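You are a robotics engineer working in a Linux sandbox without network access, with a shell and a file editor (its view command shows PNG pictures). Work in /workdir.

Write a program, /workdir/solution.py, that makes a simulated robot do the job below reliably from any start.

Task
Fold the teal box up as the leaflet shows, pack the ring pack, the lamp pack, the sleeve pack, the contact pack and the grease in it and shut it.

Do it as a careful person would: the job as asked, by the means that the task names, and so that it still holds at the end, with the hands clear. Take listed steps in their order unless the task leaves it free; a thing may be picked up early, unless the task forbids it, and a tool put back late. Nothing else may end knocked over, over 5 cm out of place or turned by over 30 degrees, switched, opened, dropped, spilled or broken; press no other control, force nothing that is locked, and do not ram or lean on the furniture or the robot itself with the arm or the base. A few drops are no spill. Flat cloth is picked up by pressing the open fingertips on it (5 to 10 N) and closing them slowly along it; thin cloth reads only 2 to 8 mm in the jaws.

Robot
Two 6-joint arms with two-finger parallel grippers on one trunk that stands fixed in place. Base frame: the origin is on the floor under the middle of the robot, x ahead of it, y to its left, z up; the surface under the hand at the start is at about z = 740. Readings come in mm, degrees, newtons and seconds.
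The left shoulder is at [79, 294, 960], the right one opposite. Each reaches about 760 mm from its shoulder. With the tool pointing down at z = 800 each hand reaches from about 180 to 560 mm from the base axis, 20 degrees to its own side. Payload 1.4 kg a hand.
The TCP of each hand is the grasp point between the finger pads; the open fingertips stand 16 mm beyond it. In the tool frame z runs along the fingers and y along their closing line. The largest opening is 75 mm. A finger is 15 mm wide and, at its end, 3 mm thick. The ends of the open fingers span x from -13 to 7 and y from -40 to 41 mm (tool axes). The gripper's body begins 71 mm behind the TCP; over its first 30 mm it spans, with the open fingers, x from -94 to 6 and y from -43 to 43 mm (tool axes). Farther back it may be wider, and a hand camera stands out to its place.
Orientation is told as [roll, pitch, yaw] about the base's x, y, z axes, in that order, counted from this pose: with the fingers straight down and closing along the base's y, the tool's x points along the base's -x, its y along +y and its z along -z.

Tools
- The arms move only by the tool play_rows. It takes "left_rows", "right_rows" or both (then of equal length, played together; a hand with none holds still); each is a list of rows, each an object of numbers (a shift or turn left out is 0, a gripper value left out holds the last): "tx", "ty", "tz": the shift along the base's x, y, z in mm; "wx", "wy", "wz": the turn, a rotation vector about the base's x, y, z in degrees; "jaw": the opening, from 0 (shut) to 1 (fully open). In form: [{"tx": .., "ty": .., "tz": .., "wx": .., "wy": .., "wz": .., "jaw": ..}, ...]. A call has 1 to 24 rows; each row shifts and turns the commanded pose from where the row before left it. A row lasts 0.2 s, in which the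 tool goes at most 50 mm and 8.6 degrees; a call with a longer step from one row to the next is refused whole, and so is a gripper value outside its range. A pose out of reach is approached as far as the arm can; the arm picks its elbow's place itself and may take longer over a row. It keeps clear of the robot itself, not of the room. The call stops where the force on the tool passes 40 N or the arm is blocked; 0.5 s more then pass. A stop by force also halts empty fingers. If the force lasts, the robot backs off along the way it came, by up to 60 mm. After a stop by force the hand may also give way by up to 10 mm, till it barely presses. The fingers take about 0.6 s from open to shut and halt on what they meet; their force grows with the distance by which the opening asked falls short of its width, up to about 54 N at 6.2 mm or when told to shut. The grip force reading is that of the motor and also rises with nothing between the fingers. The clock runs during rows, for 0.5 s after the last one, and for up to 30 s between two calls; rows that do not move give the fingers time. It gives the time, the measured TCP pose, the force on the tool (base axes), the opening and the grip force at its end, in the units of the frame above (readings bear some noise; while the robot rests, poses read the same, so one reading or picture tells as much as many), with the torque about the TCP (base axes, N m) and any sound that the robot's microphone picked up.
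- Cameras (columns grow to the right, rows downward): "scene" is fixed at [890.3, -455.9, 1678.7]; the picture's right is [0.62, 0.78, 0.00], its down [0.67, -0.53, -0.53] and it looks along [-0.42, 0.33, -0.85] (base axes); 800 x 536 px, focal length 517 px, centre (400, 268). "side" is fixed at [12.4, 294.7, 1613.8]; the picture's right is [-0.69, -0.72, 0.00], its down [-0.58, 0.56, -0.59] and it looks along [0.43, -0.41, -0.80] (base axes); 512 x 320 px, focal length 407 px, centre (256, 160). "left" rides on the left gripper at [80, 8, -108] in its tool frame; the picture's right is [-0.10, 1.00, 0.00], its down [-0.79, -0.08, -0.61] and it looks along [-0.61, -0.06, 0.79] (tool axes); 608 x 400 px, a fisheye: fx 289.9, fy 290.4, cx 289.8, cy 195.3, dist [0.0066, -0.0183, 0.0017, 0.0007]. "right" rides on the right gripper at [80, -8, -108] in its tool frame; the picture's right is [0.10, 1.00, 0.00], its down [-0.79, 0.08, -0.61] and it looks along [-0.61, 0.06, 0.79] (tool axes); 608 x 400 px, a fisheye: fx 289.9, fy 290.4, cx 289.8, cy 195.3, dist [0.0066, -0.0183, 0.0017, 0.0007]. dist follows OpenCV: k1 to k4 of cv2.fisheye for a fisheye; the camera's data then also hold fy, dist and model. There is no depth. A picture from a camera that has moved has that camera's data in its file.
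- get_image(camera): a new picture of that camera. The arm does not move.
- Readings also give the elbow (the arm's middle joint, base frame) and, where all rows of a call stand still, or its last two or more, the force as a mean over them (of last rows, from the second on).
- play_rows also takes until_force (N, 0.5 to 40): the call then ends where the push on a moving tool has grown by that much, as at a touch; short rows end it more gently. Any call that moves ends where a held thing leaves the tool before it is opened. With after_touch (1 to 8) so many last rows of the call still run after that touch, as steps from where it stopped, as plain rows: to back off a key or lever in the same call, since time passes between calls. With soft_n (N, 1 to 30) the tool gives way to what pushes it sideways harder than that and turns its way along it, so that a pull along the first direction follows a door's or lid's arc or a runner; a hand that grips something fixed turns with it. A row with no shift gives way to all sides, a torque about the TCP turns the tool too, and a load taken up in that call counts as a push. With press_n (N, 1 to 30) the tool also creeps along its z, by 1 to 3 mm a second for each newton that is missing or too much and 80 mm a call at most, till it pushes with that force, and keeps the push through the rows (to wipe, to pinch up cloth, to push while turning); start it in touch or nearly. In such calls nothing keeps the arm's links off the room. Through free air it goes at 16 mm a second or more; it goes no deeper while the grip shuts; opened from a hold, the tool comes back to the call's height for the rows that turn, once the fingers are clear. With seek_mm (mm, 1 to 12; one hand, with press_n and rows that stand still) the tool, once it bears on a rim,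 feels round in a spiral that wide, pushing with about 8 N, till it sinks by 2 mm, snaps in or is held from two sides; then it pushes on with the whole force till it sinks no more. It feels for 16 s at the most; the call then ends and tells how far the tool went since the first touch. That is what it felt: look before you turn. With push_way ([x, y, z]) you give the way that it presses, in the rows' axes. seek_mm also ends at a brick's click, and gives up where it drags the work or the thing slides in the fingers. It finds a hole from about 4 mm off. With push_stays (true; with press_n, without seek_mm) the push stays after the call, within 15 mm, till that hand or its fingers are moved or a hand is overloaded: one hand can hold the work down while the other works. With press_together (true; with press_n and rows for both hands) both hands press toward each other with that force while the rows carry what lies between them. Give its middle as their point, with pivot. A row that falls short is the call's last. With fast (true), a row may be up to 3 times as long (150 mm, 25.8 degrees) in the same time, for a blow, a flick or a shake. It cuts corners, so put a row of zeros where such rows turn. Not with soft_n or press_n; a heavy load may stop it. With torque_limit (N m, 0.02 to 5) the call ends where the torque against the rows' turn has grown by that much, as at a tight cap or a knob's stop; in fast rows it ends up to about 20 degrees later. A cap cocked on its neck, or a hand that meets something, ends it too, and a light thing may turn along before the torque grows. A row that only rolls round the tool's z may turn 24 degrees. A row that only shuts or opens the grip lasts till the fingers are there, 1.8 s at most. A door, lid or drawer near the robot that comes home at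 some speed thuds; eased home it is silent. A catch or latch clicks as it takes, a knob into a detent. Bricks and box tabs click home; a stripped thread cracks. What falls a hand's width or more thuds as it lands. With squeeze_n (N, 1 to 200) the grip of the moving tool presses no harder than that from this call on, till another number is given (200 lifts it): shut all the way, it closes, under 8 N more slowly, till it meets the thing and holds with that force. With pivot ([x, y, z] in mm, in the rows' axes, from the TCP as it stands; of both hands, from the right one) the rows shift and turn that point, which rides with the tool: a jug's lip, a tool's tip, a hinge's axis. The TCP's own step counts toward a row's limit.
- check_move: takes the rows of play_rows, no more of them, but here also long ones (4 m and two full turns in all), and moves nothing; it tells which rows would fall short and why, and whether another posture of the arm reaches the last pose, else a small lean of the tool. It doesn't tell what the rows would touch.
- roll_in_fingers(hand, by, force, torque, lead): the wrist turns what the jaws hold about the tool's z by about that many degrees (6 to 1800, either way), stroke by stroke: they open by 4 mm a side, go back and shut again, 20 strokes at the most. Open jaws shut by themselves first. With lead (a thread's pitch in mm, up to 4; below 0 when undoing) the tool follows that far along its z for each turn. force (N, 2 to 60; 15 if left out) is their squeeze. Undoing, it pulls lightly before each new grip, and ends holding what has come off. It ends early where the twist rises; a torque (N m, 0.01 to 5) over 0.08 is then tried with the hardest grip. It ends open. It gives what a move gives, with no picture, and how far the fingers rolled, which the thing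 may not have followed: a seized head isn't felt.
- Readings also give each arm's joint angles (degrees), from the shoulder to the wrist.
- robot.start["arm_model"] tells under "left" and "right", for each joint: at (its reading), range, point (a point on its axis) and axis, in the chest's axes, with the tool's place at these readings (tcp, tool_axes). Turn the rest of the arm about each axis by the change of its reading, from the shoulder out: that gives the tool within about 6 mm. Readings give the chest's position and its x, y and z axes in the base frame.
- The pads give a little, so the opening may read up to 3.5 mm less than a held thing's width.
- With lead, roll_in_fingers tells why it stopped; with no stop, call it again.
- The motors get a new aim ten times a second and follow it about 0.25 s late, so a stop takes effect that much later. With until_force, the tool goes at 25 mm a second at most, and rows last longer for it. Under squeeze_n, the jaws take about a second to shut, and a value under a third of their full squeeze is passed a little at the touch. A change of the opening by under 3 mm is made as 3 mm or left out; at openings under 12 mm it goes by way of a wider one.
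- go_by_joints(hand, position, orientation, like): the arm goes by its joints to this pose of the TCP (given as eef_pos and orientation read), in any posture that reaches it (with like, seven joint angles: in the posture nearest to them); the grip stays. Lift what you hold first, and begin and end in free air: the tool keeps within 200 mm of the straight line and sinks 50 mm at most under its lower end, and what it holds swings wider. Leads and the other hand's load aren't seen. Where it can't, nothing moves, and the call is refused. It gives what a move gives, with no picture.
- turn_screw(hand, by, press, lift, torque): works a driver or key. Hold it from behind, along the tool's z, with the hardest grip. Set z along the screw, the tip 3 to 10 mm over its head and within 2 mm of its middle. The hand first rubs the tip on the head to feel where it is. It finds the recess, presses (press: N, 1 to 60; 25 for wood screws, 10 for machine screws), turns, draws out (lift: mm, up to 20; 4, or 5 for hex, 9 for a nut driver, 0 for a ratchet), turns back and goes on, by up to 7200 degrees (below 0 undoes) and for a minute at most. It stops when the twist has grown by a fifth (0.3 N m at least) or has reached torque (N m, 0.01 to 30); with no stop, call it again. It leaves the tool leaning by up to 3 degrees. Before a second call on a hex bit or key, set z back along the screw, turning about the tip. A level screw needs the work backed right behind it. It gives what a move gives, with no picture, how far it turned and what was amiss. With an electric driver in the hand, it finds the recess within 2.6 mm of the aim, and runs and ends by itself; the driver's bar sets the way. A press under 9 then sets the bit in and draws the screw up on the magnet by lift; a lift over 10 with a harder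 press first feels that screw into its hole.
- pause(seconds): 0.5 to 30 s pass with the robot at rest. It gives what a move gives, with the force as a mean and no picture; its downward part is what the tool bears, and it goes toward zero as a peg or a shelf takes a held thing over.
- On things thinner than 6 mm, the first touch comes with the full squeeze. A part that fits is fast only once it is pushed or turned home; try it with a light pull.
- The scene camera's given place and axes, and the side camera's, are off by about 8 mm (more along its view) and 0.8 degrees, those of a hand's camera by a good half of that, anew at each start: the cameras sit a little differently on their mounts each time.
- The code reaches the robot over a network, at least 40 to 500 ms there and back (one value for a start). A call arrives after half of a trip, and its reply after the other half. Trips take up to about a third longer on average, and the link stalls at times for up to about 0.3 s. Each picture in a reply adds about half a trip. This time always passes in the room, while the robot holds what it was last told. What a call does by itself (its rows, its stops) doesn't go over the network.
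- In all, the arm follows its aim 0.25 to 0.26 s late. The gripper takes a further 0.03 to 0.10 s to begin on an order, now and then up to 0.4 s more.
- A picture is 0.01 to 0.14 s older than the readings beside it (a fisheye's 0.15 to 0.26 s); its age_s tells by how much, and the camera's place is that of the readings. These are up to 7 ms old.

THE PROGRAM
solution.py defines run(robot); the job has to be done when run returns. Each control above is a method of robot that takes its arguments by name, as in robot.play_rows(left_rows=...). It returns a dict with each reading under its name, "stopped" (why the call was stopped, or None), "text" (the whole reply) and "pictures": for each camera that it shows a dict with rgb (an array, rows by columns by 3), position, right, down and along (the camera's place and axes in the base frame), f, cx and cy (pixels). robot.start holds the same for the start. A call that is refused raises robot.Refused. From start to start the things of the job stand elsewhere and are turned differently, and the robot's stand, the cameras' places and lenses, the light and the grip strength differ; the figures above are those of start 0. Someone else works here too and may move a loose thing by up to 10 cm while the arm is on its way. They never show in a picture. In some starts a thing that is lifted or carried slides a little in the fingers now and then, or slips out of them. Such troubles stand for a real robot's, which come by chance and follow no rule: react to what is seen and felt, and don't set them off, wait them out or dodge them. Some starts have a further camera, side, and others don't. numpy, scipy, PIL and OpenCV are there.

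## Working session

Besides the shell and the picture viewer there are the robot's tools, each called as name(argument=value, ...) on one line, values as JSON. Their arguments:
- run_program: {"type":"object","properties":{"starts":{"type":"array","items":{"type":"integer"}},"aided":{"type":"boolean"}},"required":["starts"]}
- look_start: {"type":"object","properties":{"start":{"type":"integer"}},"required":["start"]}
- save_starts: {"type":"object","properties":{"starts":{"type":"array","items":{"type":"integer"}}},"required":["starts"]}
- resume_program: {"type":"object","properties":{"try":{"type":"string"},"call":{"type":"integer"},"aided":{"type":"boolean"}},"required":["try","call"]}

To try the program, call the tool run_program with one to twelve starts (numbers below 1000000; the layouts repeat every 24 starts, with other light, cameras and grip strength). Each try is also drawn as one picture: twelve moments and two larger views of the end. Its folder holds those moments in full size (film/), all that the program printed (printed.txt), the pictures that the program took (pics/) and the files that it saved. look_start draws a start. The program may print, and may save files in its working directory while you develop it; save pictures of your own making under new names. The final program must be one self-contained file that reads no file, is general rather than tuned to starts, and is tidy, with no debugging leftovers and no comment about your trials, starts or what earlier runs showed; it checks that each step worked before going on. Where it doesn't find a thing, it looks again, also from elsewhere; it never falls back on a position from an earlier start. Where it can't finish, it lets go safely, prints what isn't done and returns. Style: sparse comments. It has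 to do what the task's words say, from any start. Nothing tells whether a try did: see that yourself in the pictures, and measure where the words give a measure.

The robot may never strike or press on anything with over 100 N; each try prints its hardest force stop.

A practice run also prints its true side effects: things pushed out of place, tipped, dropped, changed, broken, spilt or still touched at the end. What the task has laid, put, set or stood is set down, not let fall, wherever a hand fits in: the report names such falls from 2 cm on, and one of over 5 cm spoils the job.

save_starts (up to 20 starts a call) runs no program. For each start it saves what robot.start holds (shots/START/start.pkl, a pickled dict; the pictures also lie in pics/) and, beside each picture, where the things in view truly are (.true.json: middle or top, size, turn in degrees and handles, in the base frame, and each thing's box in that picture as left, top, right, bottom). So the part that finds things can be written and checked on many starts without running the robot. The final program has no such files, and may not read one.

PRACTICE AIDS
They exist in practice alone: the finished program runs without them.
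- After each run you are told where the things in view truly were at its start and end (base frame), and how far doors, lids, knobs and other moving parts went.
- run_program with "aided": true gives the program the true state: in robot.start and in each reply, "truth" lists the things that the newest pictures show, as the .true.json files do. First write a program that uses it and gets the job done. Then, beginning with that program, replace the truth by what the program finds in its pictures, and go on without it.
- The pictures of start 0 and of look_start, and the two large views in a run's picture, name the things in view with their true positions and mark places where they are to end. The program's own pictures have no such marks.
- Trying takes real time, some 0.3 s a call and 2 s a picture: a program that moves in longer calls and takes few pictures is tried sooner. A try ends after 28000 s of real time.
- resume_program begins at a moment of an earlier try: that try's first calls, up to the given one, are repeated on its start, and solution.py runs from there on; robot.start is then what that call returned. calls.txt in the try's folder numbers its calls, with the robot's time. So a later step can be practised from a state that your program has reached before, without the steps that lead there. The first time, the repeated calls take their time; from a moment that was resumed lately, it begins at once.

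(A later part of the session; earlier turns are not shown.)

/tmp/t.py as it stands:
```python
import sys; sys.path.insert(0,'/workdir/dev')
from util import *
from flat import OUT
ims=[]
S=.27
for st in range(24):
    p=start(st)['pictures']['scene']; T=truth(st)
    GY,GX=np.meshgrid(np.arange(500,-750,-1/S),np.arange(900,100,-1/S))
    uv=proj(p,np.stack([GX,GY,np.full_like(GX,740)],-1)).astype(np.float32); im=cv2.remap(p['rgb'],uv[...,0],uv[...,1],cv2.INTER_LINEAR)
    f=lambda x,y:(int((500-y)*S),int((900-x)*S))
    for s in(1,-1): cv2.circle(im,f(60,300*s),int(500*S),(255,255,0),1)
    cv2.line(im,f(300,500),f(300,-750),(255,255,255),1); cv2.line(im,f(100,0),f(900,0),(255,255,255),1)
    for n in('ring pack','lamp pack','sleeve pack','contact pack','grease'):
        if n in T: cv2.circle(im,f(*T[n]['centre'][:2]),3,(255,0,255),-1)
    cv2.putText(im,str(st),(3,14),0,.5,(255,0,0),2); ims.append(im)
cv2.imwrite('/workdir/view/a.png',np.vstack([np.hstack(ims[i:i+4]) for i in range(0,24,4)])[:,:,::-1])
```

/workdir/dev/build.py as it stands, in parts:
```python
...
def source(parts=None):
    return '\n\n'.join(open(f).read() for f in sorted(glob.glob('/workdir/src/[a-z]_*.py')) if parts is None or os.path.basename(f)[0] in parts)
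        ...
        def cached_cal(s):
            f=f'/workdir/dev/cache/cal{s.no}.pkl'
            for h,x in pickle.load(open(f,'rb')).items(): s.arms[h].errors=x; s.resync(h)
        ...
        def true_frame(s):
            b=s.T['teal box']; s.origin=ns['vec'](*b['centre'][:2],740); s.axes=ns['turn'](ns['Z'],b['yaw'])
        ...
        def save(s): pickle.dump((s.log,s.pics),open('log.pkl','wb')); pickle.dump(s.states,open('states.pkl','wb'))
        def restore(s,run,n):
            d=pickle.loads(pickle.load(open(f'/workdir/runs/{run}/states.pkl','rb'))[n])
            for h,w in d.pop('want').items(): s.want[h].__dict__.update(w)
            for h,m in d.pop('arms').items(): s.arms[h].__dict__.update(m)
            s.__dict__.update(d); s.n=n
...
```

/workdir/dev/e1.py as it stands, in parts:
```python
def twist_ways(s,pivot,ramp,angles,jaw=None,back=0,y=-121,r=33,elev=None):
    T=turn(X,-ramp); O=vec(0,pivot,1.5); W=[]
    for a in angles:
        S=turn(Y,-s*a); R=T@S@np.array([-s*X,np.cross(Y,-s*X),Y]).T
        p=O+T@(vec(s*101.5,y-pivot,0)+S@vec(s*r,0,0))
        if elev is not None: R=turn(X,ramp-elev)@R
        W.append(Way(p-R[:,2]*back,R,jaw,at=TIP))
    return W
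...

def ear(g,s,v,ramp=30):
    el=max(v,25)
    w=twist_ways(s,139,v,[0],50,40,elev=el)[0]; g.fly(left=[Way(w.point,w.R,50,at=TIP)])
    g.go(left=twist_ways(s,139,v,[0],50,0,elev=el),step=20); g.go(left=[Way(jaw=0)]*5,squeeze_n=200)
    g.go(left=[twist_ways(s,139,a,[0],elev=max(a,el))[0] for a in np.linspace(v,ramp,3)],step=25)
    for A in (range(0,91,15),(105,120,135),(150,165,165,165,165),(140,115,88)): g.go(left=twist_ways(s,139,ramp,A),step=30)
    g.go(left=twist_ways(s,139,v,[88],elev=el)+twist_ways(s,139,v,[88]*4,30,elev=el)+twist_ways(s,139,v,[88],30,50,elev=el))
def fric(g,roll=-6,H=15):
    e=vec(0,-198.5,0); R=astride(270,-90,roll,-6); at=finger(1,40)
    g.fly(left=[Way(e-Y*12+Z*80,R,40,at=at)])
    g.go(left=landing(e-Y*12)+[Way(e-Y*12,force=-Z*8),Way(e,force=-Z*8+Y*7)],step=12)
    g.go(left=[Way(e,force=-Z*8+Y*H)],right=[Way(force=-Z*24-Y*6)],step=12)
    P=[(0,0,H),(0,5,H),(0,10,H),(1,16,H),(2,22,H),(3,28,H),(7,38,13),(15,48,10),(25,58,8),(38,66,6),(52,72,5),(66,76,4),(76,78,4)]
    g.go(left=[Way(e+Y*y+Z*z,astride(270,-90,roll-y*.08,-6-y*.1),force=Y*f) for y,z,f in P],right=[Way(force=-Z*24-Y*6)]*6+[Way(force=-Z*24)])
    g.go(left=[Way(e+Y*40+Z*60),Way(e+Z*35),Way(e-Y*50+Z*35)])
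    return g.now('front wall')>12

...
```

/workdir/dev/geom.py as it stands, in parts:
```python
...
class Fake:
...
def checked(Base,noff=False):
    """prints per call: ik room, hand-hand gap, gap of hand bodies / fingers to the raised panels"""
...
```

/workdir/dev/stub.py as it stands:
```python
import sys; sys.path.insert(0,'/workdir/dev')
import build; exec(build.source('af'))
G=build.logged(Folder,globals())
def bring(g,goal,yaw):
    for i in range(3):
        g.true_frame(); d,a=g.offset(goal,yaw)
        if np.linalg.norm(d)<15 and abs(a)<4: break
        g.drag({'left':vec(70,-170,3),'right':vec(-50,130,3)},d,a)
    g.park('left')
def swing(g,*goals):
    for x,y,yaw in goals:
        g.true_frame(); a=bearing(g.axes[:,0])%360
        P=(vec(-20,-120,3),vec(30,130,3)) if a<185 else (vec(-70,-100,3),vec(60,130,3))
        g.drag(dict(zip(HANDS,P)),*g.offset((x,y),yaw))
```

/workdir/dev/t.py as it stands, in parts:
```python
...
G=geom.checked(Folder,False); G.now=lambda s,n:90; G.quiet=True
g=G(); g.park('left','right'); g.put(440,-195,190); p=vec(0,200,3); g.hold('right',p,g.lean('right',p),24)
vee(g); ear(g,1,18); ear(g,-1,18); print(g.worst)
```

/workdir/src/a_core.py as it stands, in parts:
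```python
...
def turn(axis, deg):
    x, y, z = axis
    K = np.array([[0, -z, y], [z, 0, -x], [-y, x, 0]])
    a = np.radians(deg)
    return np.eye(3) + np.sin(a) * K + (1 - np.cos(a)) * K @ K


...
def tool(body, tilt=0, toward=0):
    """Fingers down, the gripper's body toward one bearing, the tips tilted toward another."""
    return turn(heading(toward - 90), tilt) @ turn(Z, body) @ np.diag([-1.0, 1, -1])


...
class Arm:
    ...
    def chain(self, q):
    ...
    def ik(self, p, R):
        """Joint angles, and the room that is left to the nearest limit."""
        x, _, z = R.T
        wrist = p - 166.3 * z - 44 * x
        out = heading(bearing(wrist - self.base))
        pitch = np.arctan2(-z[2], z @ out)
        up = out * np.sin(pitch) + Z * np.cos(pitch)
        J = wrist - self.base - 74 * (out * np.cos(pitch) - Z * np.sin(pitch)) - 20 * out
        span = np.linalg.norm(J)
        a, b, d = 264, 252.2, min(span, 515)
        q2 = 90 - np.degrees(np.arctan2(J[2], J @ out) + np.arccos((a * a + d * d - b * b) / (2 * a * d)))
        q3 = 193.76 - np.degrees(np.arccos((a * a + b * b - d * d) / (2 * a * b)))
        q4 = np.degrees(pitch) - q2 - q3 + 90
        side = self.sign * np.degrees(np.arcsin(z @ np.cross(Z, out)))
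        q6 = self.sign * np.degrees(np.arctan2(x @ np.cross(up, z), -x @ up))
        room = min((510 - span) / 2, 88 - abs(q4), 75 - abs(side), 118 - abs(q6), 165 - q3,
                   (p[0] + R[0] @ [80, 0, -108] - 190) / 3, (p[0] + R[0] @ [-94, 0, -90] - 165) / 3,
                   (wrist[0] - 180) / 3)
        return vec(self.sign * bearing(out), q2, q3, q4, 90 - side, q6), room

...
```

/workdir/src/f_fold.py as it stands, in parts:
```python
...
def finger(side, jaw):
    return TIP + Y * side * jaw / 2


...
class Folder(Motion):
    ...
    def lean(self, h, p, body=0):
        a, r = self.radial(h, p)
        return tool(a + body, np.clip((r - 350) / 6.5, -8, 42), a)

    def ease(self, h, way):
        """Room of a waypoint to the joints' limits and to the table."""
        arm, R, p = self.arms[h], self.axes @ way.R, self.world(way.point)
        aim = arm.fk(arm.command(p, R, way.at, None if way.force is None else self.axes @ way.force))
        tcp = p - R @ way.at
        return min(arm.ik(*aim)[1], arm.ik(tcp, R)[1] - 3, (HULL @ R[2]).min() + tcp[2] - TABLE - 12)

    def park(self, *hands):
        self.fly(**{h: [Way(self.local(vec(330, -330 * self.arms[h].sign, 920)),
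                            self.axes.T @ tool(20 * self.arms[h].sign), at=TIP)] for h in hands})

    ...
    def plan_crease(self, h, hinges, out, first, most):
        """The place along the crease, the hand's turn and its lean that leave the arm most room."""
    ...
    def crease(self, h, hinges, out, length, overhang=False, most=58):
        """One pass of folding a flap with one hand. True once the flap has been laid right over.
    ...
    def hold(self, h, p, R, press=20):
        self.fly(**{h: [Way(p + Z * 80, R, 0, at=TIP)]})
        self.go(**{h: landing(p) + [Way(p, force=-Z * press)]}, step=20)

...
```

resume_program(try="036_start8", call=18, aided=true)

```text
start 8: the program ran to its end; ended at 66 s after 6 calls; force stops 0; side effects: kitbox lid is still touched; picture: runs/038_start8/film.png
truly, at the start (base frame, mm): teal box middle [505.0, 21.0, 741.0], turned 161.0 degrees; ring pack middle [612.0, 309.0, 750.0], turned -54.0 degrees; teal box inside top [505.0, 19.0, 743.0], turned 161.0 degrees; lamp pack middle [536.0, 373.0, 751.0], turned -38.0 degrees; sleeve pack middle [393.0, 244.0, 750.0], turned -137.0 degrees; contact pack middle [462.0, 310.0, 749.0], turned 155.0 degrees; grease middle [301.0, 219.0, 750.0], turned -89.0 degrees; teal box right back ear middle [347.0, -43.0, 741.0], turned to 0.0 degrees (shut 90.0, open 0.0); teal box right side middle [384.0, 63.0, 741.0], turned to 0.0 degrees (shut 90.0, open 0.0); teal box right lid wing middle [320.0, -152.0, 741.0], turned to 0.0 degrees (shut 90.0, open 0.0); teal box right front ear middle [422.0, 169.0, 741.0], turned to -0.0 degrees (shut 90.0, open 0.0); teal box back wall middle [468.0, -86.0, 741.0], turned to -0.0 degrees (shut 90.0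, open 0.0); green patch lead middle [287.0, 473.0, 743.0]; green patch plug middle [405.0, 439.0, 745.0], turned -78.0 degrees; teal box lid middle [432.0, -188.0, 741.0], turned to 0.0 degrees (shut 90.0, open 0.0); teal box front wall middle [543.0, 128.0, 741.0], turned to -0.0 degrees (shut 90.0, open 0.0)
truly, at the end (base frame, mm): teal box middle [441.0, -199.0, 755.0], turned -170.0 degrees; ring pack middle [612.0, 309.0, 750.0], turned -54.0 degrees; teal box inside top [441.0, -200.0, 756.0], turned -170.0 degrees; lamp pack middle [536.0, 373.0, 751.0], turned -38.0 degrees; sleeve pack middle [393.0, 244.0, 750.0], turned -137.0 degrees; contact pack middle [462.0, 310.0, 749.0], turned 155.0 degrees; grease middle [301.0, 219.0, 750.0], turned -89.0 degrees; teal box lid middle [479.0, -416.0, 741.0], turned to 7.3 degrees (shut 90.0, open 0.0); teal box right front ear middle [296.0, -110.0, 764.0], turned to 0.1 degrees (shut 90.0, open 0.0); teal box back wall middle [461.0, -310.0, 745.0], turned to -2.7 degrees (shut 90.0, open 0.0); teal box right lid wing middle [364.0, -439.0, 742.0], turned to 0.1 degrees (shut 90.0, open 0.0); teal box inner wall middle [413.0, -39.0, 790.0], turned to 2.5 degrees (shut 90.0, open 0.0); teal box lid flap middle [497.0, -518.0, 742.0], turned to 0.1 degrees (shut 90.0, open 0.0); teal box left lid wing middle [596.0, -399.0, 742.0], turned to 0.1 degrees (shut 90.0, open 0.0); teal box wall top middle [417.0, -59.0, 769.0], turned to 37.5 degrees (shut 90.0, open 0.0); teal box front wall middle [422.0, -87.0, 764.0], turned to 1.0 degrees (shut 90.0, open 0.0)
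truly, parts that move: teal box right back ear turns from 90 (shut) to 0 (open) degrees: 0 at the start, 0 to 1.3 on the way, 1.3 at the end; teal box right side turns from 90 (shut) to 0 (open) degrees: 0 at the start, 0 to 0 on the way, 0 at the end; teal box right lid wing turns from 90 (shut) to 0 (open) degrees: 0 at the start, 0 to 0.1 on the way, 0.1 at the end; teal box right front ear turns from 90 (shut) to 0 (open) degrees: -0 at the start, -0 to 0.1 on the way, 0.1 at the end; teal box back wall turns from 90 (shut) to 0 (open) degrees: -0 at the start, -2.9 to 8 on the way, -2.7 at the end; teal box lid turns from 90 (shut) to 0 (open) degrees: 0 at the start, 0 to 51 on the way, 7.3 at the end; teal box front wall turns from 90 (shut) to 0 (open) degrees: -0 at the start, -0 to 4.4 on the way, 1 at the end; teal box inner wall turns from 90 (shut) to 0 (open) degrees: 1.9 at the start, 1.9 to 2.5 on the way, 2.5 at the end
```

```bash
cd /workdir; for f in runs/038_start*/out.txt; do echo $f; cat $f | cut -c1-250; done
```

```text
runs/038_start8/out.txt
#19 vee t=50 l[-2 -235 40] e[-2 0 5] F[-3 2 -2] o0/42 | 441,-198,190 I=2 RBe=1 T=36
#20 go t=53 l[-1 -141 32] e[-1 -11 -3] F[2 -6 1] o0/42 | 441,-198,190 t6 z753 B=3 F=4 Lid=3 T=46
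#21 go t=57 l[0 -2 222] e[0 -2 0] F[-1 2 0] o0/42 | 452,-259,190 t59 z857 B=8 Lid=51 T=38
#22 go t=60 l[0 -230 117] e[0 -1 1] F[-1 0 -2] o0/42 | 441,-199,190 t5 z756 B=-3 LBe=1 Lid=8 T=37
#23 ear t=65 ["left hand out of reach, approached as far as the arm can: row 22 (row 22: the arm would meet the robot's body; short by 8.0 mm and 5.0 degrees)"] l[128 -157 40] e[-7 -1 -1] F[0 -1 0] o51/0 | 441,-199,190 t5 z755 F=1 Lid=7 T=38
#24 go t=66 ["left hand out of reach, approached as far as the arm can: row 1 (row 1: the arm would meet the robot's body; short by 14.0 mm and 2.0 degrees)"] l[128 -157 40] e[-7 -37 16] F[-1 0 2] o51/0 | 441,-199,190 t5 z755 
```

```bash
cd /workdir; ls runs/038_start8 runs/038_start8/film; cat dev/clash.py | head -50
```

```text
runs/038_start8:
calls.txt
film
film.png
log.pkl
out.txt
printed.txt
solution.py
states.pkl

runs/038_start8/film:
00_46s.png
01_46s.png
02_53s.png
03_53s.png
04_53s.png
05_60s.png
06_60s.png
07_65s.png
08_65s.png
09_65s.png
10_66s.png
11_66s.png
import pickle,re
from rig2 import *
from scipy.optimize import least_squares
K={h:Kin(m) for h,m in pickle.load(open('/workdir/shots/0/start.pkl','rb'))['arm_model'].items()}
o=pickle.load(open('../runs/016_start8/clash.pkl','rb'))
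def frames(k,q):
    p,R,P,A=k.fk(q,True); n=lambda v:v/np.linalg.norm(v)
    f=n(P[3]-P[2]); f=rod(A[2],np.radians(13.7))@f; s=np.cross(f,A[2])
    w=np.cross(A[4],A[3])
    return p,R,P,A,f,s,w
print(frames(K['right'],np.array([0,90,90,0,90,0.]))[4:])
def balls(F,x):
    p,R,P,A,f,s,w=F; T=lambda *v:p+R@v
    B=[(P[1]+(P[2]-P[1])*t,38) for t in (.5,.75)]+[(P[2],45)]+[(P[3]-f*d,x[0]) for d in (60,110,160,210)]+[(P[3],x[1]),(P[4]-A[4]*x[2],x[3]),(P[4]-A[4]*x[2]+(P[3]-P[4]+A[4]*-39.5)*.6,x[4]),(T(-44,0,-150),x[5])]
    B+=[(T(-44,y*x[6],x[7]),x[8]) for y in (-1,1)]+[(T(x[9],0,x[10]),x[11]),(T(35,0,-125),15)]
    for y in (-1,1): B+=[(T(-3,y*39,8),9),(T(-8,y*43,-20),x[12]),(T(-28,y*x[14],-52),x[13])]
    return np.array([b[0] for b in B]),np.array([b[1] for b in B])
def gap(a,b): return (np.linalg.norm(a[0][:,None]-b[0],axis=2)-a[1][:,None]-b[1]).min()
def body(a,x):
    c,r=a[0][7:],a[1][7:]; d=np.stack([c[:,0]-x[15],np.maximum(c[:,2]-x[16],x[17]-c[:,2])],1)
    return (np.linalg.norm(np.maximum(d,0),axis=1)+np.minimum(d.max(1),0)-r).min()
S=[]
for QL,QR,t in o:
    m={h:re.search(h+r' hand would fall short: row ([\d, ]+) \(row (\d+): (.*?);',t) for h in H}; Q={'left':QL,'right':QR}; F=lambda h,i:frames(K[h],Q[h][i])
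    for h in H:
        if m[h] and 'body' in m[h][3]:
            rows=[int(v)-1 for v in m[h][1].split(',')]; other=any(m[k] and 'other' in m[k][3] for k in H)
            S.append(('b',-1,F(h,rows[0])))
            if rows[0]>0: S.append(('b',1,F(h,rows[0]-1)))
            e=max(i for i in rows if set(range(rows[0],i+1))<=set(rows))
            if e<17 and not other: S+=[('b',-1,F(h,e)),('b',1,F(h,e+1))]
        else: S.append(('b',1,F(h,0)))
    if 'body' in t: continue
    if 'other' in t:
        i=[int(m[h][2])-1 for h in H if m[h]]; S.append(('a',-1,F('left',max(i)),F('right',max(i))))
        if min(i)>0: S.append(('a',1,F('left',min(i)-1),F('right',min(i)-1)))
    else: S.append(('a',1,F('left',17),F('right',17)))
x0=np.array([32,40,5,38,32,38,25,-95,45,85,-120,28,16,28,50,125,915,860.])
val=lambda x:np.array([s[1]*(gap(balls(s[2],x),balls(s[3],x)) if s[0]=='a' else body(balls(s[2],x),x)) for s in S])
x=least_squares(lambda x:np.r_[np.minimum(val(x)-3,0)/4,(x-x0)/np.r_[[8]*15,30,30,40]],x0,loss='soft_l1').x
v=val(x); a=np.array([s[0]=='a' for s in S]); sg=np.array([s[1] for s in S]); print(x.round(0).tolist())
for n,k in (('arm',a),('body',~a)):
    for g in (-1,1): print(n,g,(k&(sg==g)).sum(),np.sort(v[k&(sg==g)])[:10])
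```

View /workdir/runs/038_start8/film.png

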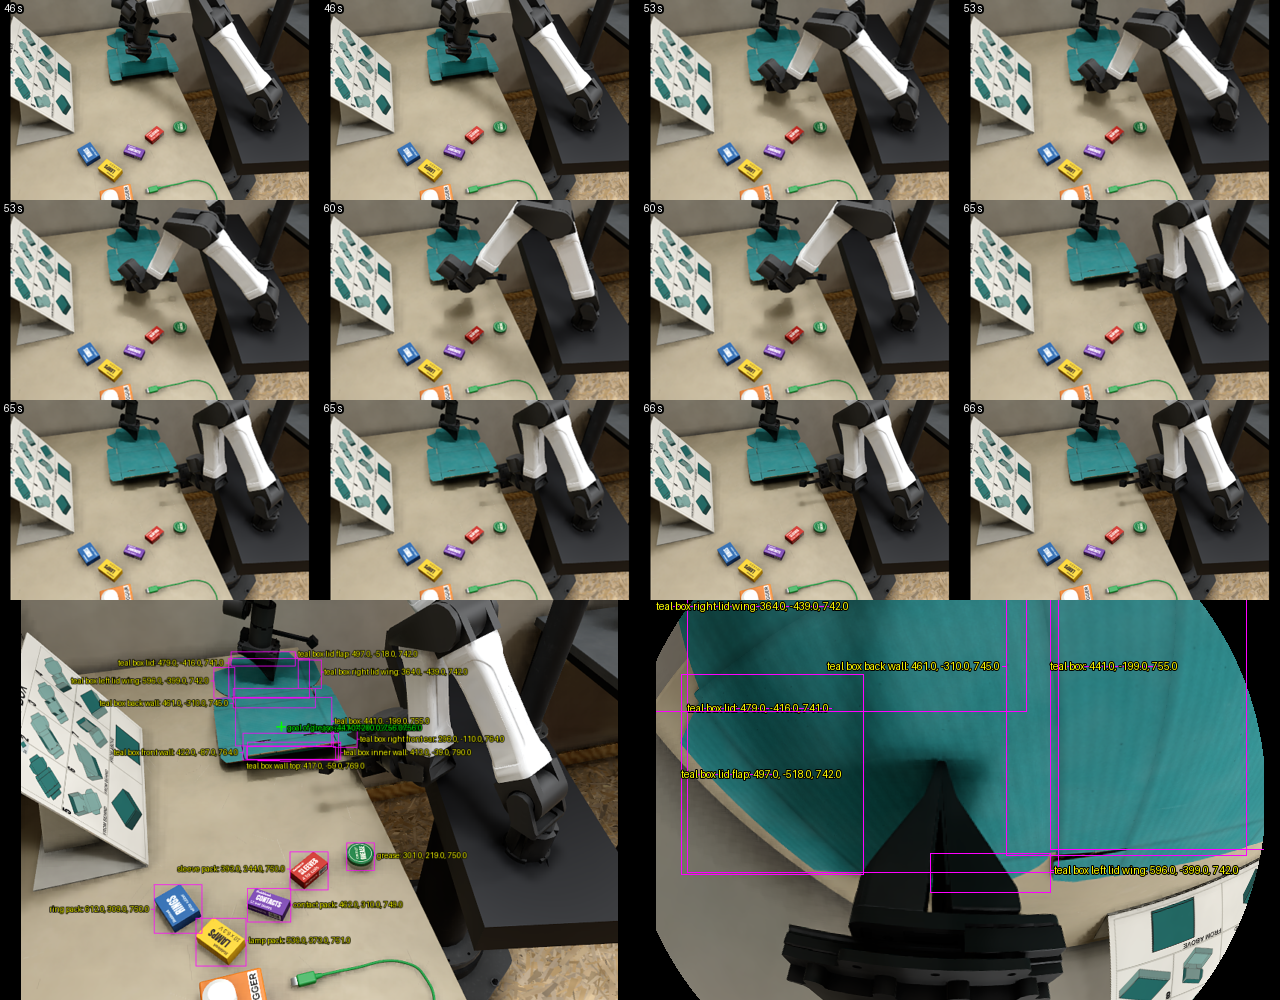

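```bash
cd /workdir/dev; cat > t2.py <<'E'
import build,pickle
exec(build.source('a')); np.set_printoptions(precision=0,suppress=True)
for f in ('033_start80','038_start8'):
    r=pickle.load(open(f'../runs/{f}/log.pkl','rb'))[0][-1]; a=Arm('left')
    R=Rotation.from_euler('xyz',r['left_orientation'],degrees=True).as_matrix()@tool(0); q=a.ik(vec(*r['left_eef_pos']),R)[0]; p,R,P,A=a.chain(q)
    print(q,'J4',P[3],'J5',P[4],'axis5',A[4]*10,'plate',p+R@[-94,0,-90],'cam',p+R@[80,0,-108])
E
python3 t2.py
```

```text
[  49.   43.  152.  -64.   61. -109.] J4 [189. 152. 900.] J5 [226. 110. 852.] axis5 [ 4. -5.  8.] plate [182.  41. 811.] cam [353.  78. 813.]
[ 50.  44. 149. -71.  62. -98.] J4 [192. 141. 897.] J5 [232.  93. 857.] axis5 [ 3. -4.  8.] plate [192.  16. 828.] cam [359.  66. 813.]
```

```bash
cd /workdir/dev; python3 - <<'E'
s=open('../src/a_core.py').read()
s=s.replace("(wrist[0] - 180) / 3)","(wrist[0] - 180) / 3, (J[0] + 20 * out[0] - 132) / 2)")
open('../src/a_core.py','w').write(s)
E
cat > t2.py <<'E'
import build,geom,time
exec(build.source('af')); exec(open('e1.py').read()); np.set_printoptions(precision=1,suppress=True)
G=geom.checked(Folder,False); g=G()
for yaw in (180,186,192,198):
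  for x in (420,445,470):
    o=[]
    for y in (-170,-200,-230,-260):
        g.put(x,y,yaw); r=[]
        for s in (1,-1):
            W=twist_ways(s,139,5,[0],36,25,elev=33)+twist_ways(s,139,25,range(0,166,33))+twist_ways(s,139,12,[88],30,30,elev=30)
            r.append(min(g.ease('left',w) for w in W))
        o.append('%3.0f %3.0f'%(*r,))
    print(yaw,x,' | '.join(o))
E
python3 t2.py
```

```text
180 420  -4  -5 |  -1  -9 |   2 -13 |   5 -19
180 445  -8 -18 |  -4 -21 |  -0 -25 |   2 -31
180 470 -11 -30 |  -6 -33 |  -3 -37 |  -0 -42
186 420 -11  11 | -10  11 |  -8   5 |  -7  -1
186 445   0   3 |   1  -1 |   2  -6 |   4 -13
186 470   1  -9 |   4 -13 |   6 -18 |   8 -24
192 420 -22  17 | -21  19 | -19  21 | -18  15
192 445 -11  16 | -10  17 |  -9  11 |  -8   4
192 470  -0  10 |   1   5 |   2  -0 |   3  -7
198 420 -31  23 | -30  25 | -29  26 | -28  28
198 445 -21  21 | -20  24 | -18  25 | -18  21
198 470 -10  20 |  -9  22 |  -8  16 |  -7  10
```

```bash
cd /workdir/dev; python3 - <<'E'
s=open('e1.py').read()
s=s.replace("r=33,elev=None):","r=33,elev=None):\n    psi=PSI[s]").replace("R=T@S@np.array","R=T@S@turn(Z,-s*psi)@np.array")
s="PSI={1:14,-1:0}\n"+s
open('e1.py','w').write(s)
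E
cat > t2.py <<'E'
import build,geom,time
exec(build.source('af')); exec(open('e1.py').read()); np.set_printoptions(precision=1,suppress=True)
G=geom.checked(Folder,False); g=G()
print(twist_ways(1,139,0,[0])[0].R)
for yaw in (186,192,198):
  for x in (420,445,470):
    o=[]
    for y in (-160,-200,-240):
        g.put(x,y,yaw); r=[]
        for s,p in ((1,10),(1,20),(-1,0),(-1,10)):
            PSI[s]=p
            W=twist_ways(s,139,5,[0],36,25,elev=33)+twist_ways(s,139,25,range(0,166,33))+twist_ways(s,139,12,[88],30,30,elev=30)
            r.append(min(g.ease('left',w) for w in W))
        o.append('%3.0f %3.0f; %3.0f %3.0f'%(*r,))
    print(yaw,x,' | '.join(o))
E
python3 t2.py
```

```text
[[-1.   0.   0.2]
 [ 0.2  0.   1. ]
 [ 0.   1.   0. ]]
186 420  -3 -16;   9   1 |   2  -8;  11   7 |   6  -3;   3  12
186 445  -7 -20;   4  -1 |  -1 -12;  -1   5 |   3  -6;  -8  10
186 470 -10 -24;  -8  -3 |  -4 -16; -13   3 |   0  -9; -20  -1
192 420  -7  -2;  16  11 |  -6  -2;  19  15 |  -4  -2;  20  19
192 445   4  -5;  15   9 |   6  -2;  17  14 |   7  -2;   9  17
192 470   2  -8;  11   7 |   6  -2;   5  12 |  10  -2;  -2  15
198 420 -18  -9;  22  18 | -16  -6;  25  22 | -15  -4;  27  25
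198 445  -7  -2;  21  17 |  -6  -2;  24  20 |  -4  -2;  25  23
198 470   4  -2;  20  15 |   5  -2;  22  19 |   7  -2;  14  22
```

```bash
cd /workdir/dev; sed -i 's/PSI={1:14,-1:0}/PSI={1:11,-1:0}/; s/el=max(v,25)/el=max(v,33)/; s/\[0\],50,40,elev=el/[0],44,34,elev=el/; s/w.R,50,at=TIP/w.R,44,at=TIP/; s/\[0\],50,0,elev/[0],44,0,elev/; s/def ear(g,s,v,ramp=30)/def ear(g,s,v,ramp=25)/' e1.py
sed -i 's/g.go(left=\[twist_ways(s,139,a,\[0\],elev=max(a,el))\[0\] for/g.go(left=[twist_ways(s,139,a,[0],elev=np.interp(a,(v,ramp),(el,ramp)))[0] for/; s/\[88\],30,50,elev/[88],30,40,elev/; s/twist_ways(s,139,v,\[88\]/twist_ways(s,139,v+6,[88]/g; s/g.fly(left=\[Way(w.point,w.R,44,at=TIP)\])/g.fly(left=[Way(w.point+Z*40-Y*10,w.R,44,at=TIP)]); g.go(left=[w])/' e1.py
cat > ../solution.py <<'E'
exec(open('/workdir/dev/stub.py').read()); exec(open('/workdir/dev/e1.py').read())
def run(robot):
    g=G(robot); g.restore('038_start8',22)
    try:
        for s in (1,-1): ear(g,s,5)
        g.park('left')
    except Trouble: pass
    finally: g.save()
E
sed -i 's/ear(g,1,18); ear(g,-1,18)/ear(g,1,5); ear(g,-1,5)/; s/440,-195,190/441,-199,190/' t.py; python3 t.py | cut -c1-60; cat ../runs/038_start8/calls.txt | tail -8
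```

```text
ear  t=25 room 7 gap 999 body 30 ltable
go  t=26 room 8 gap 999 body 57 ltable
[np.float64(6.805419861770659), np.float64(149.3969436405364
17 46.0 s play_rows
18 47.9 s play_rows
19 50.0 s play_rows
20 53.3 s play_rows
21 56.6 s play_rows
22 59.7 s play_rows
23 64.8 s play_rows
24 65.7 s play_rows
```

resume_program(try="038_start8", call=22, aided=true)

```text
start 8: the program ran to its end; ended at 108 s after 21 calls; force stops 0; side effects: kitbox lid is still touched; picture: runs/039_start8/film.png
truly, at the start (base frame, mm): teal box middle [505.0, 21.0, 741.0], turned 161.0 degrees; ring pack middle [612.0, 309.0, 750.0], turned -54.0 degrees; teal box inside top [505.0, 19.0, 743.0], turned 161.0 degrees; lamp pack middle [536.0, 373.0, 751.0], turned -38.0 degrees; sleeve pack middle [393.0, 244.0, 750.0], turned -137.0 degrees; contact pack middle [462.0, 310.0, 749.0], turned 155.0 degrees; grease middle [301.0, 219.0, 750.0], turned -89.0 degrees; teal box right back ear middle [347.0, -43.0, 741.0], turned to 0.0 degrees (shut 90.0, open 0.0); teal box right side middle [384.0, 63.0, 741.0], turned to 0.0 degrees (shut 90.0, open 0.0); teal box right lid wing middle [320.0, -152.0, 741.0], turned to 0.0 degrees (shut 90.0, open 0.0); teal box right front ear middle [422.0, 169.0, 741.0], turned to -0.0 degrees (shut 90.0, open 0.0); teal box back wall middle [468.0, -86.0, 741.0], turned to -0.0 degrees (shut 90.0, open 0.0); green patch lead middle [287.0, 473.0, 743.0]; green patch plug middle [405.0, 439.0, 745.0], turned -78.0 degrees; teal box lid middle [432.0, -188.0, 741.0], turned to 0.0 degrees (shut 90.0, open 0.0); teal box front wall middle [543.0, 128.0, 741.0], turned to -0.0 degrees (shut 90.0, open 0.0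)
truly, at the end (base frame, mm): teal box middle [459.0, -202.0, 743.0], turned -176.0 degrees; ring pack middle [612.0, 309.0, 750.0], turned -54.0 degrees; teal box inside top [459.0, -203.0, 745.0], turned -176.0 degrees; lamp pack middle [536.0, 373.0, 751.0], turned -38.0 degrees; sleeve pack middle [393.0, 244.0, 750.0], turned -137.0 degrees; contact pack middle [462.0, 310.0, 749.0], turned 155.0 degrees; grease middle [301.0, 219.0, 750.0], turned -89.0 degrees; teal box lid middle [474.0, -422.0, 741.0], turned to 2.8 degrees (shut 90.0, open 0.0); teal box back wall middle [467.0, -314.0, 743.0], turned to -3.3 degrees (shut 90.0, open 0.0); teal box right lid wing middle [357.0, -433.0, 742.0], turned to 0.1 degrees (shut 90.0, open 0.0); teal box right back ear middle [358.0, -321.0, 770.0], turned to -3.4 degrees (shut 90.0, open 0.0); teal box left lid wing middle [591.0, -418.0, 742.0], turned to 0.2 degrees (shut 90.0, open 0.0); teal box lid flap middle [481.0, -525.0, 742.0], turned to 0.1 degrees (shut 90.0, open 0.0); teal box left back ear middle [594.0, -305.0, 745.0], turned to 1.2 degrees (shut 90.0, open 0.0); teal box right side middle [352.0, -208.0, 769.0], turned to 77.9 degrees (shut 90.0, open 0.0); green patch plug middle [405.0, 439.0, 745.0], turned -78.0 degrees
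truly, parts that move: teal box right back ear turns from 90 (shut) to 0 (open) degrees: 0 at the start, -15.1 to 1.3 on the way, -3.4 at the end; teal box right side turns from 90 (shut) to 0 (open) degrees: 0 at the start, -0.7 to 77.9 on the way, 77.9 at the end; teal box right lid wing turns from 90 (shut) to 0 (open) degrees: 0 at the start, 0 to 0.1 on the way, 0.1 at the end; teal box right front ear turns from 90 (shut) to 0 (open) degrees: -0 at the start, -24.5 to 32.6 on the way, -4.3 at the end; teal box back wall turns from 90 (shut) to 0 (open) degrees: -0 at the start, -7.2 to 8 on the way, -3.3 at the end; teal box lid turns from 90 (shut) to 0 (open) degrees: 0 at the start, 0 to 51 on the way, 2.8 at the end; teal box front wall turns from 90 (shut) to 0 (open) degrees: -0 at the start, -5.6 to 4.4 on the way, -0.7 at the end; teal box inner wall turns from 90 (shut) to 0 (open) degrees: 1.9 at the start, -0.7 to 2.6 on the way, -0.5 at the end
```

```bash
cd /workdir; for f in runs/039_start*/out.txt; do echo $f; cat $f | cut -c1-250; done
```

```text
runs/039_start8/out.txt
#23 ear t=65 l[128 -159 83] e[0 -1 0] F[-1 1 -1] o44/0 | 441,-198,190 t4 z753 B=-3 I=2 Lid=7 RBe=1 T=38
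#24 go t=66 l[128 -149 44] e[0 -1 1] F[-1 1 2] o44/0 | 441,-198,190 t4 z753 F=1
#25 go t=67 l[136 -122 27] e[2 -2 3] F[1 -2 3] o44/0 | 441,-198,190 t4 z753 
#26 go t=69 l[134 -119 28] e[0 1 4] F[-1 1 0] o2/55 | 442,-197,190 t0 z745 Lid=3 RFe=33 R=-1 T=37
#27 go t=71 l[136 -105 103] e[1 -8 -8] F[-2 -1 -3] o2/55 | 442,-206,190 t21 z792 B=0 F=0 Lid=21 RFe=6
#28 go t=74 l[92 -89 145] e[-9 -6 3] F[6 -9 5] o2/55 | 453,-211,187 t26 z800 B=2 F=-2 I=3 Lid=24 RBe=0 RFe=-7 T=40
#29 go t=76 l[47 -105 115] e[-31 -18 -18] F[0 -3 -4] o3/55 | 472,-206,181 t16 z785 B=-7 F=1 Lid=23 RFe=-24 T=41
#30 go t=78 l[55 -102 112] e[-15 -9 -8] F[-1 -1 -2] o7/55 | 460,-209,184 t16 z786 B=-6 F=-6 I=0 RBe=-15 RFe=-19 T=26
#31 go t=81 l[84 -88 145] e[-19 -5 4] F[-5 -1 -1] o2/55 | 460,-214,184 t26 z799 B=3 F=-4 I=-1 RBe=-4 RFe=-9 T=23
#32 go t=84 l[103 -145 101] e[1 2 2] F[-1 3 -3] o30/0 | 459,-202,184 t1 z747 B=-3 I=0 LBe=1 Lid=4 RBe=-3 RFe=-4
#33 ear t=87 l[-133 -160 86] e[2 -1 3] F[12 -5 1] o44/0 | 459,-202,184 t1 z746 T=28
#34 go t=88 l[-133 -153 45] e[2 -4 2] F[8 -3 2] o44/0 | 459,-202,184 t0 z744 Lid=3
#35 go t=88 l[-132 -123 31] e[2 -3 7] F[9 -5 2] o44/0 | 459,-202,184 t0 z743 F=-1 T=27
#36 go t=90 l[-134 -122 31] e[0 -2 7] F[1 -1 0] o0/39 | 459,-202,184 t0 z743 T=28
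#37 go t=92 l[-134 -99 107] e[0 -2 -5] F[0 0 -2] o0/39 | 459,-202,184 t0 z743 
#38 go t=95 l[-102 -85 138] e[-1 -2 -3] F[2 -2 -1] o0/39 | 459,-202,184 t0 z743 
#39 go t=97 l[-76 -88 130] e[2 -2 -3] F[0 1 -1] o0/38 | 459,-202,184 t0 z743 
#40 go t=99 l[-70 -94 121] e[0 -1 2] F[-2 2 -1] o0/39 | 459,-202,184 t0 z743 
#41 go t=102 l[-100 -81 146] e[2 1 4] F[7 -4 1] o0/39 | 459,-202,184 t0 z743 
#42 go t=105 l[-104 -144 104] e[-1 0 -1] F[-8 5 -2] o30/0 | 459,-202,184 t0 z743 
#43 park t=108 l[15 -538 182] e[-3 2 2] F[-6 0 1] o30/0 | 459,-202,184 t0 z743 R=78
```

```bash
cd /workdir; ls runs/039_start8/film; cat dev/mont.py; python3 -c "
from PIL import Image; import glob
print(Image.open(sorted(glob.glob('runs/039_start8/film/*'))[0]).size)"
```

```text
00_46s.png
01_53s.png
02_60s.png
03_65s.png
04_71s.png
05_76s.png
06_81s.png
07_87s.png
08_92s.png
09_97s.png
10_102s.png
11_108s.png
import sys,glob,os
from PIL import Image,ImageDraw
# usage: mont.py out cols width files...
out,cols,w=sys.argv[1],int(sys.argv[2]),int(sys.argv[3]); fs=sys.argv[4:]
h=int(w*0.665); rows=(len(fs)+cols-1)//cols
M=Image.new('RGB',(cols*w,rows*h))
for k,f in enumerate(fs):
    crop=None
    if '@' in f: f,c=f.split('@'); crop=tuple(map(int,c.split(',')))
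    im=Image.open(f).convert('RGB')
    if crop: im=im.crop(crop)
    s=min(w/im.width,h/im.height); im=im.resize((int(im.width*s),int(im.height*s)),Image.LANCZOS)
    ImageDraw.Draw(im).text((3,3),f.split('/')[-3]+' '+os.path.basename(f)[:-4] if f.count('/')>1 else f,fill='yellow',stroke_width=1,stroke_fill='black')
    M.paste(im,((k%cols)*w,(k//cols)*h))
M.save('/workdir/view/'+out+'.png')
(640, 400)
```

View /workdir/runs/039_start8/film.png

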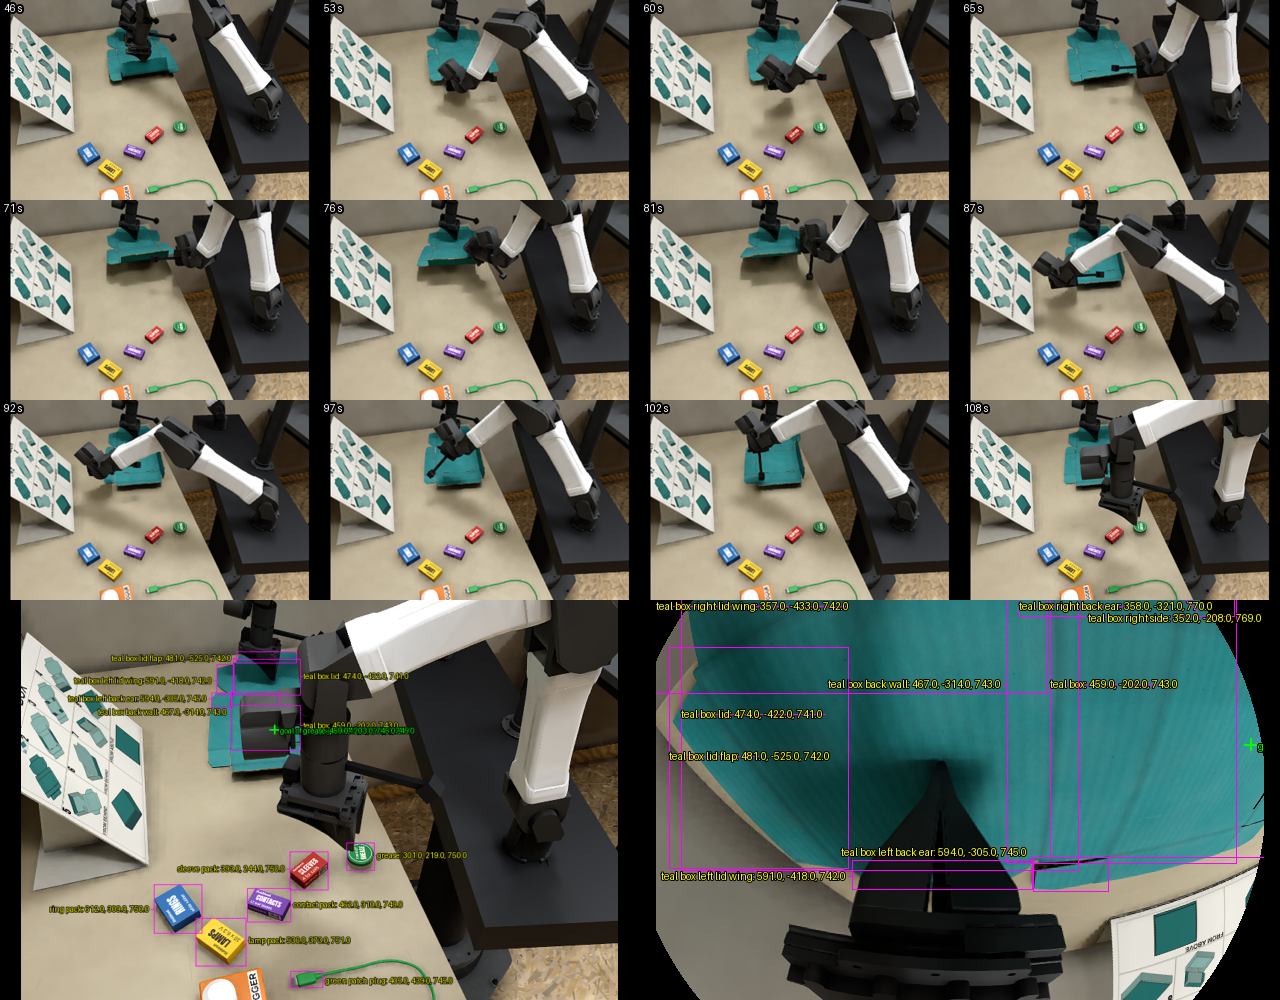

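```bash
cd /workdir/dev; cat > t2.py <<'E'
import build,pickle,sys
exec(build.source('a')); np.set_printoptions(precision=1,suppress=True,linewidth=150)
S=pickle.load(open(f'../runs/{sys.argv[1]}/states.pkl','rb')); h=sys.argv[2]
for n in map(int,sys.argv[3:]):
    d=pickle.loads(S[n]); a=Arm(h); m=d['arms'][h]; qa=a.ik(*m['aim'])[0]
    print(n,qa.round(),'dq',m['q']-qa,'T',np.array(d['read'][h+'_ft_torque'])@d['axes'],'F',np.array(d['read'][h+'_ft_force'])@d['axes'])
E
python3 t2.py 039_start8 left 27 28 29 30 31 38 39 40; cd ..; python3 dev/mont.py a 2 640 runs/039_start8/film/0[56]*@330,60,510,180
```

```text
27 [  51.   29.  136.  -41.   52. -105.] dq [-0.5 -0.5  0.6  2.6 -0.4 -0.5] T [-0.1 -0.  -0.1] F [-1.5 -1.3 -2.9]
28 [ 46.  29. 128. -48.  56.  -9.] dq [-0.3 -1.4  1.2 -0.1  2.2 -3. ] T [-0.3  1.   0.9] F [ 6.1 -9.4  4.7]
29 [ 42.  32. 125. -45.  60.  33.] dq [-1.2 -0.2  1.5  0.8  7.7 -6.1] T [-0.3  1.2  0.7] F [-0.2 -3.4 -4.2]
30 [ 40.  35. 124. -42.  62.  59.] dq [-0.5 -0.7  0.9  0.1  3.8 -7.7] T [-0.5  0.9 -0.5] F [-1.2 -1.3 -1.8]
31 [ 47.  29. 129. -48.  56. -11.] dq [-1.5 -0.3  0.  -0.5  1.7 -0.7] T [-0.1  0.1  0.1] F [-5.  -1.3 -1. ]
38 [ 29.  50.  73.   6.  44. -28.] dq [-0.4  0.7 -0.8  0.8 -0.9  0. ] T [0. 0. 0.] F [ 2.2 -1.7 -0.6]
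39 [ 32.  43.  93.  -8.  46. -70.] dq [-0.  -0.1 -0.   1.1 -0.2  0. ] T [ 0.  -0.1  0. ] F [ 0.5  0.8 -0.9]
40 [  32.   42.  102.  -17.   46. -100.] dq [-0.1 -0.5 -0.3  1.3 -0.2 -0.3] T [-0.  -0.  -0.1] F [-1.9  1.5 -0.8]Traceback (most recent call last):
  File "/workdir/dev/mont.py", line 10, in <module>
    im=Image.open(f).convert('RGB')
       ~~~~~~~~~~^^^
    fp = builtins.open(filename, "rb")
FileNotFoundError: [Errno 2] No such file or directory: 'runs/039_start8/film/0[56]*'
```

```bash
cd /workdir/dev
python3 - <<'E'
s=open('e1.py').read()
a=s.index('def ear'); b=s.index('def fric')
s=s[:a]+'''
def ear(g,s,ramp=22,el=33):
    w=twist_ways(s,139,2.5,[0],30,34,elev=el)[0]; g.fly(left=[Way(w.point+Z*50-Y*10,w.R,30,at=TIP)])
    low=finger(s,30); p=vec(s*134.5,-122,1); back=-w.R[:,2]*[1,1,0]
    g.go(left=[Way(p+back*42+Z*12,at=low),Way(p+back*40,force=-Z*2),Way(p+back*20,force=-Z*2),Way(p,force=-Z*2+Y)],step=12)
    g.go(left=[Way(p+Z*k,jaw=0,at=finger(s,j)) for k,j in((2,24),(4,16),(6,8),(8,2),(9,0),(9,0))],squeeze_n=200)
    g.go(left=[twist_ways(s,139,a,[0],elev=np.interp(a,(4,ramp),(el,ramp)))[0] for a in np.linspace(4,ramp,4)],step=25)
    for A in (range(0,91,15),(105,120,135),(150,165,165,165,165),(140,115,88)): g.go(left=twist_ways(s,139,ramp,A),step=30)
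    g.go(left=twist_ways(s,139,9,[88],elev=el)+twist_ways(s,139,9,[88]*4,26,elev=el)+twist_ways(s,139,9,[88],26,40,elev=el))
    g.go(left=[Way(g.tip('left')+Z*50)])
def cracks(g):
    g.S,g.N,g.push,g.rows=8,20,.1,10
    for s in (-1,1):
        g.true_frame(); print(g.plan_crease('right',[vec(s*124,-83,0)],270,-8,50)); g.crease('right',[vec(s*124,-83,0)],270,60.5,most=50)
'''+s[b:]
open('e1.py','w').write(s)
E
cat > ../solution.py <<'E'
exec(open('/workdir/dev/stub.py').read()); exec(open('/workdir/dev/e1.py').read())
def run(robot):
    g=G(robot); g.cached_cal()
    try:
        bring(g,(445,-200),191); cracks(g)
        g.true_frame(); p=vec(0,200,3); g.hold('right',p,g.lean('right',p),24)
        for s in (1,-1): g.true_frame(); ear(g,s)
        g.park('left')
    except Trouble: pass
    finally: g.save()
E
cat > t.py <<'E'
import build,geom,time
exec(build.source('af')); exec(open('e1.py').read()); np.set_printoptions(precision=1,suppress=True)
G=geom.checked(Folder,False); G.now=lambda s,n:90; G.quiet=True
geom.Fake.play_rows0=geom.Fake.play_rows
def pr(s,**k):
    r=s.play_rows0(**k)
    if k.get('squeeze_n')==8: r['right_opening']=72
    return r
geom.Fake.play_rows=pr
g=G(); g.park('left','right'); g.put(445,-200,191); cracks(g); p=vec(0,200,3); g.hold('right',p,g.lean('right',p),24)
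ear(g,1); ear(g,-1); print(g.worst)
for s in (1,-1): print(twist_ways(s,139,0,[0])[0].R[2])
E
python3 t.py | cut -c1-130
```

```text
(-0.20000000000000107, (np.float64(-124.0), np.float64(-83.0), np.float64(0.0)), -90, -24, -16, 50)
crease  t=13 room 27 gap 999 body 10 rtable
(np.float64(4.978321492487838), (np.float64(124.0), np.float64(-83.0), np.float64(0.0)), -90, 12, 8, 50)
go  t=44 room 8 gap 999 body -7 ltable
go  t=46 room 11 gap 999 body 13 ltable
go  t=70 room 15 gap 999 body -2 ltable
[np.float64(7.544388736536533), 999, np.float64(-7.228549843879932)]
[0. 1. 0.]
[ 0. -1.  0.]
```

```bash
cd /workdir/dev; sed -i 's/low=finger(s,30)/low=finger(-s,30)/; s/at=finger(s,j)) for/at=finger(-s,j)) for/' e1.py; python3 t.py | cut -c1-130
```

```text
(-0.20000000000000107, (np.float64(-124.0), np.float64(-83.0), np.float64(0.0)), -90, -24, -16, 50)
crease  t=13 room 27 gap 999 body 10 rtable
(np.float64(4.978321492487838), (np.float64(124.0), np.float64(-83.0), np.float64(0.0)), -90, 12, 8, 50)
[np.float64(8.157185635031098), 999, np.float64(9.98070336765511)]
[0. 1. 0.]
[ 0. -1.  0.]
```

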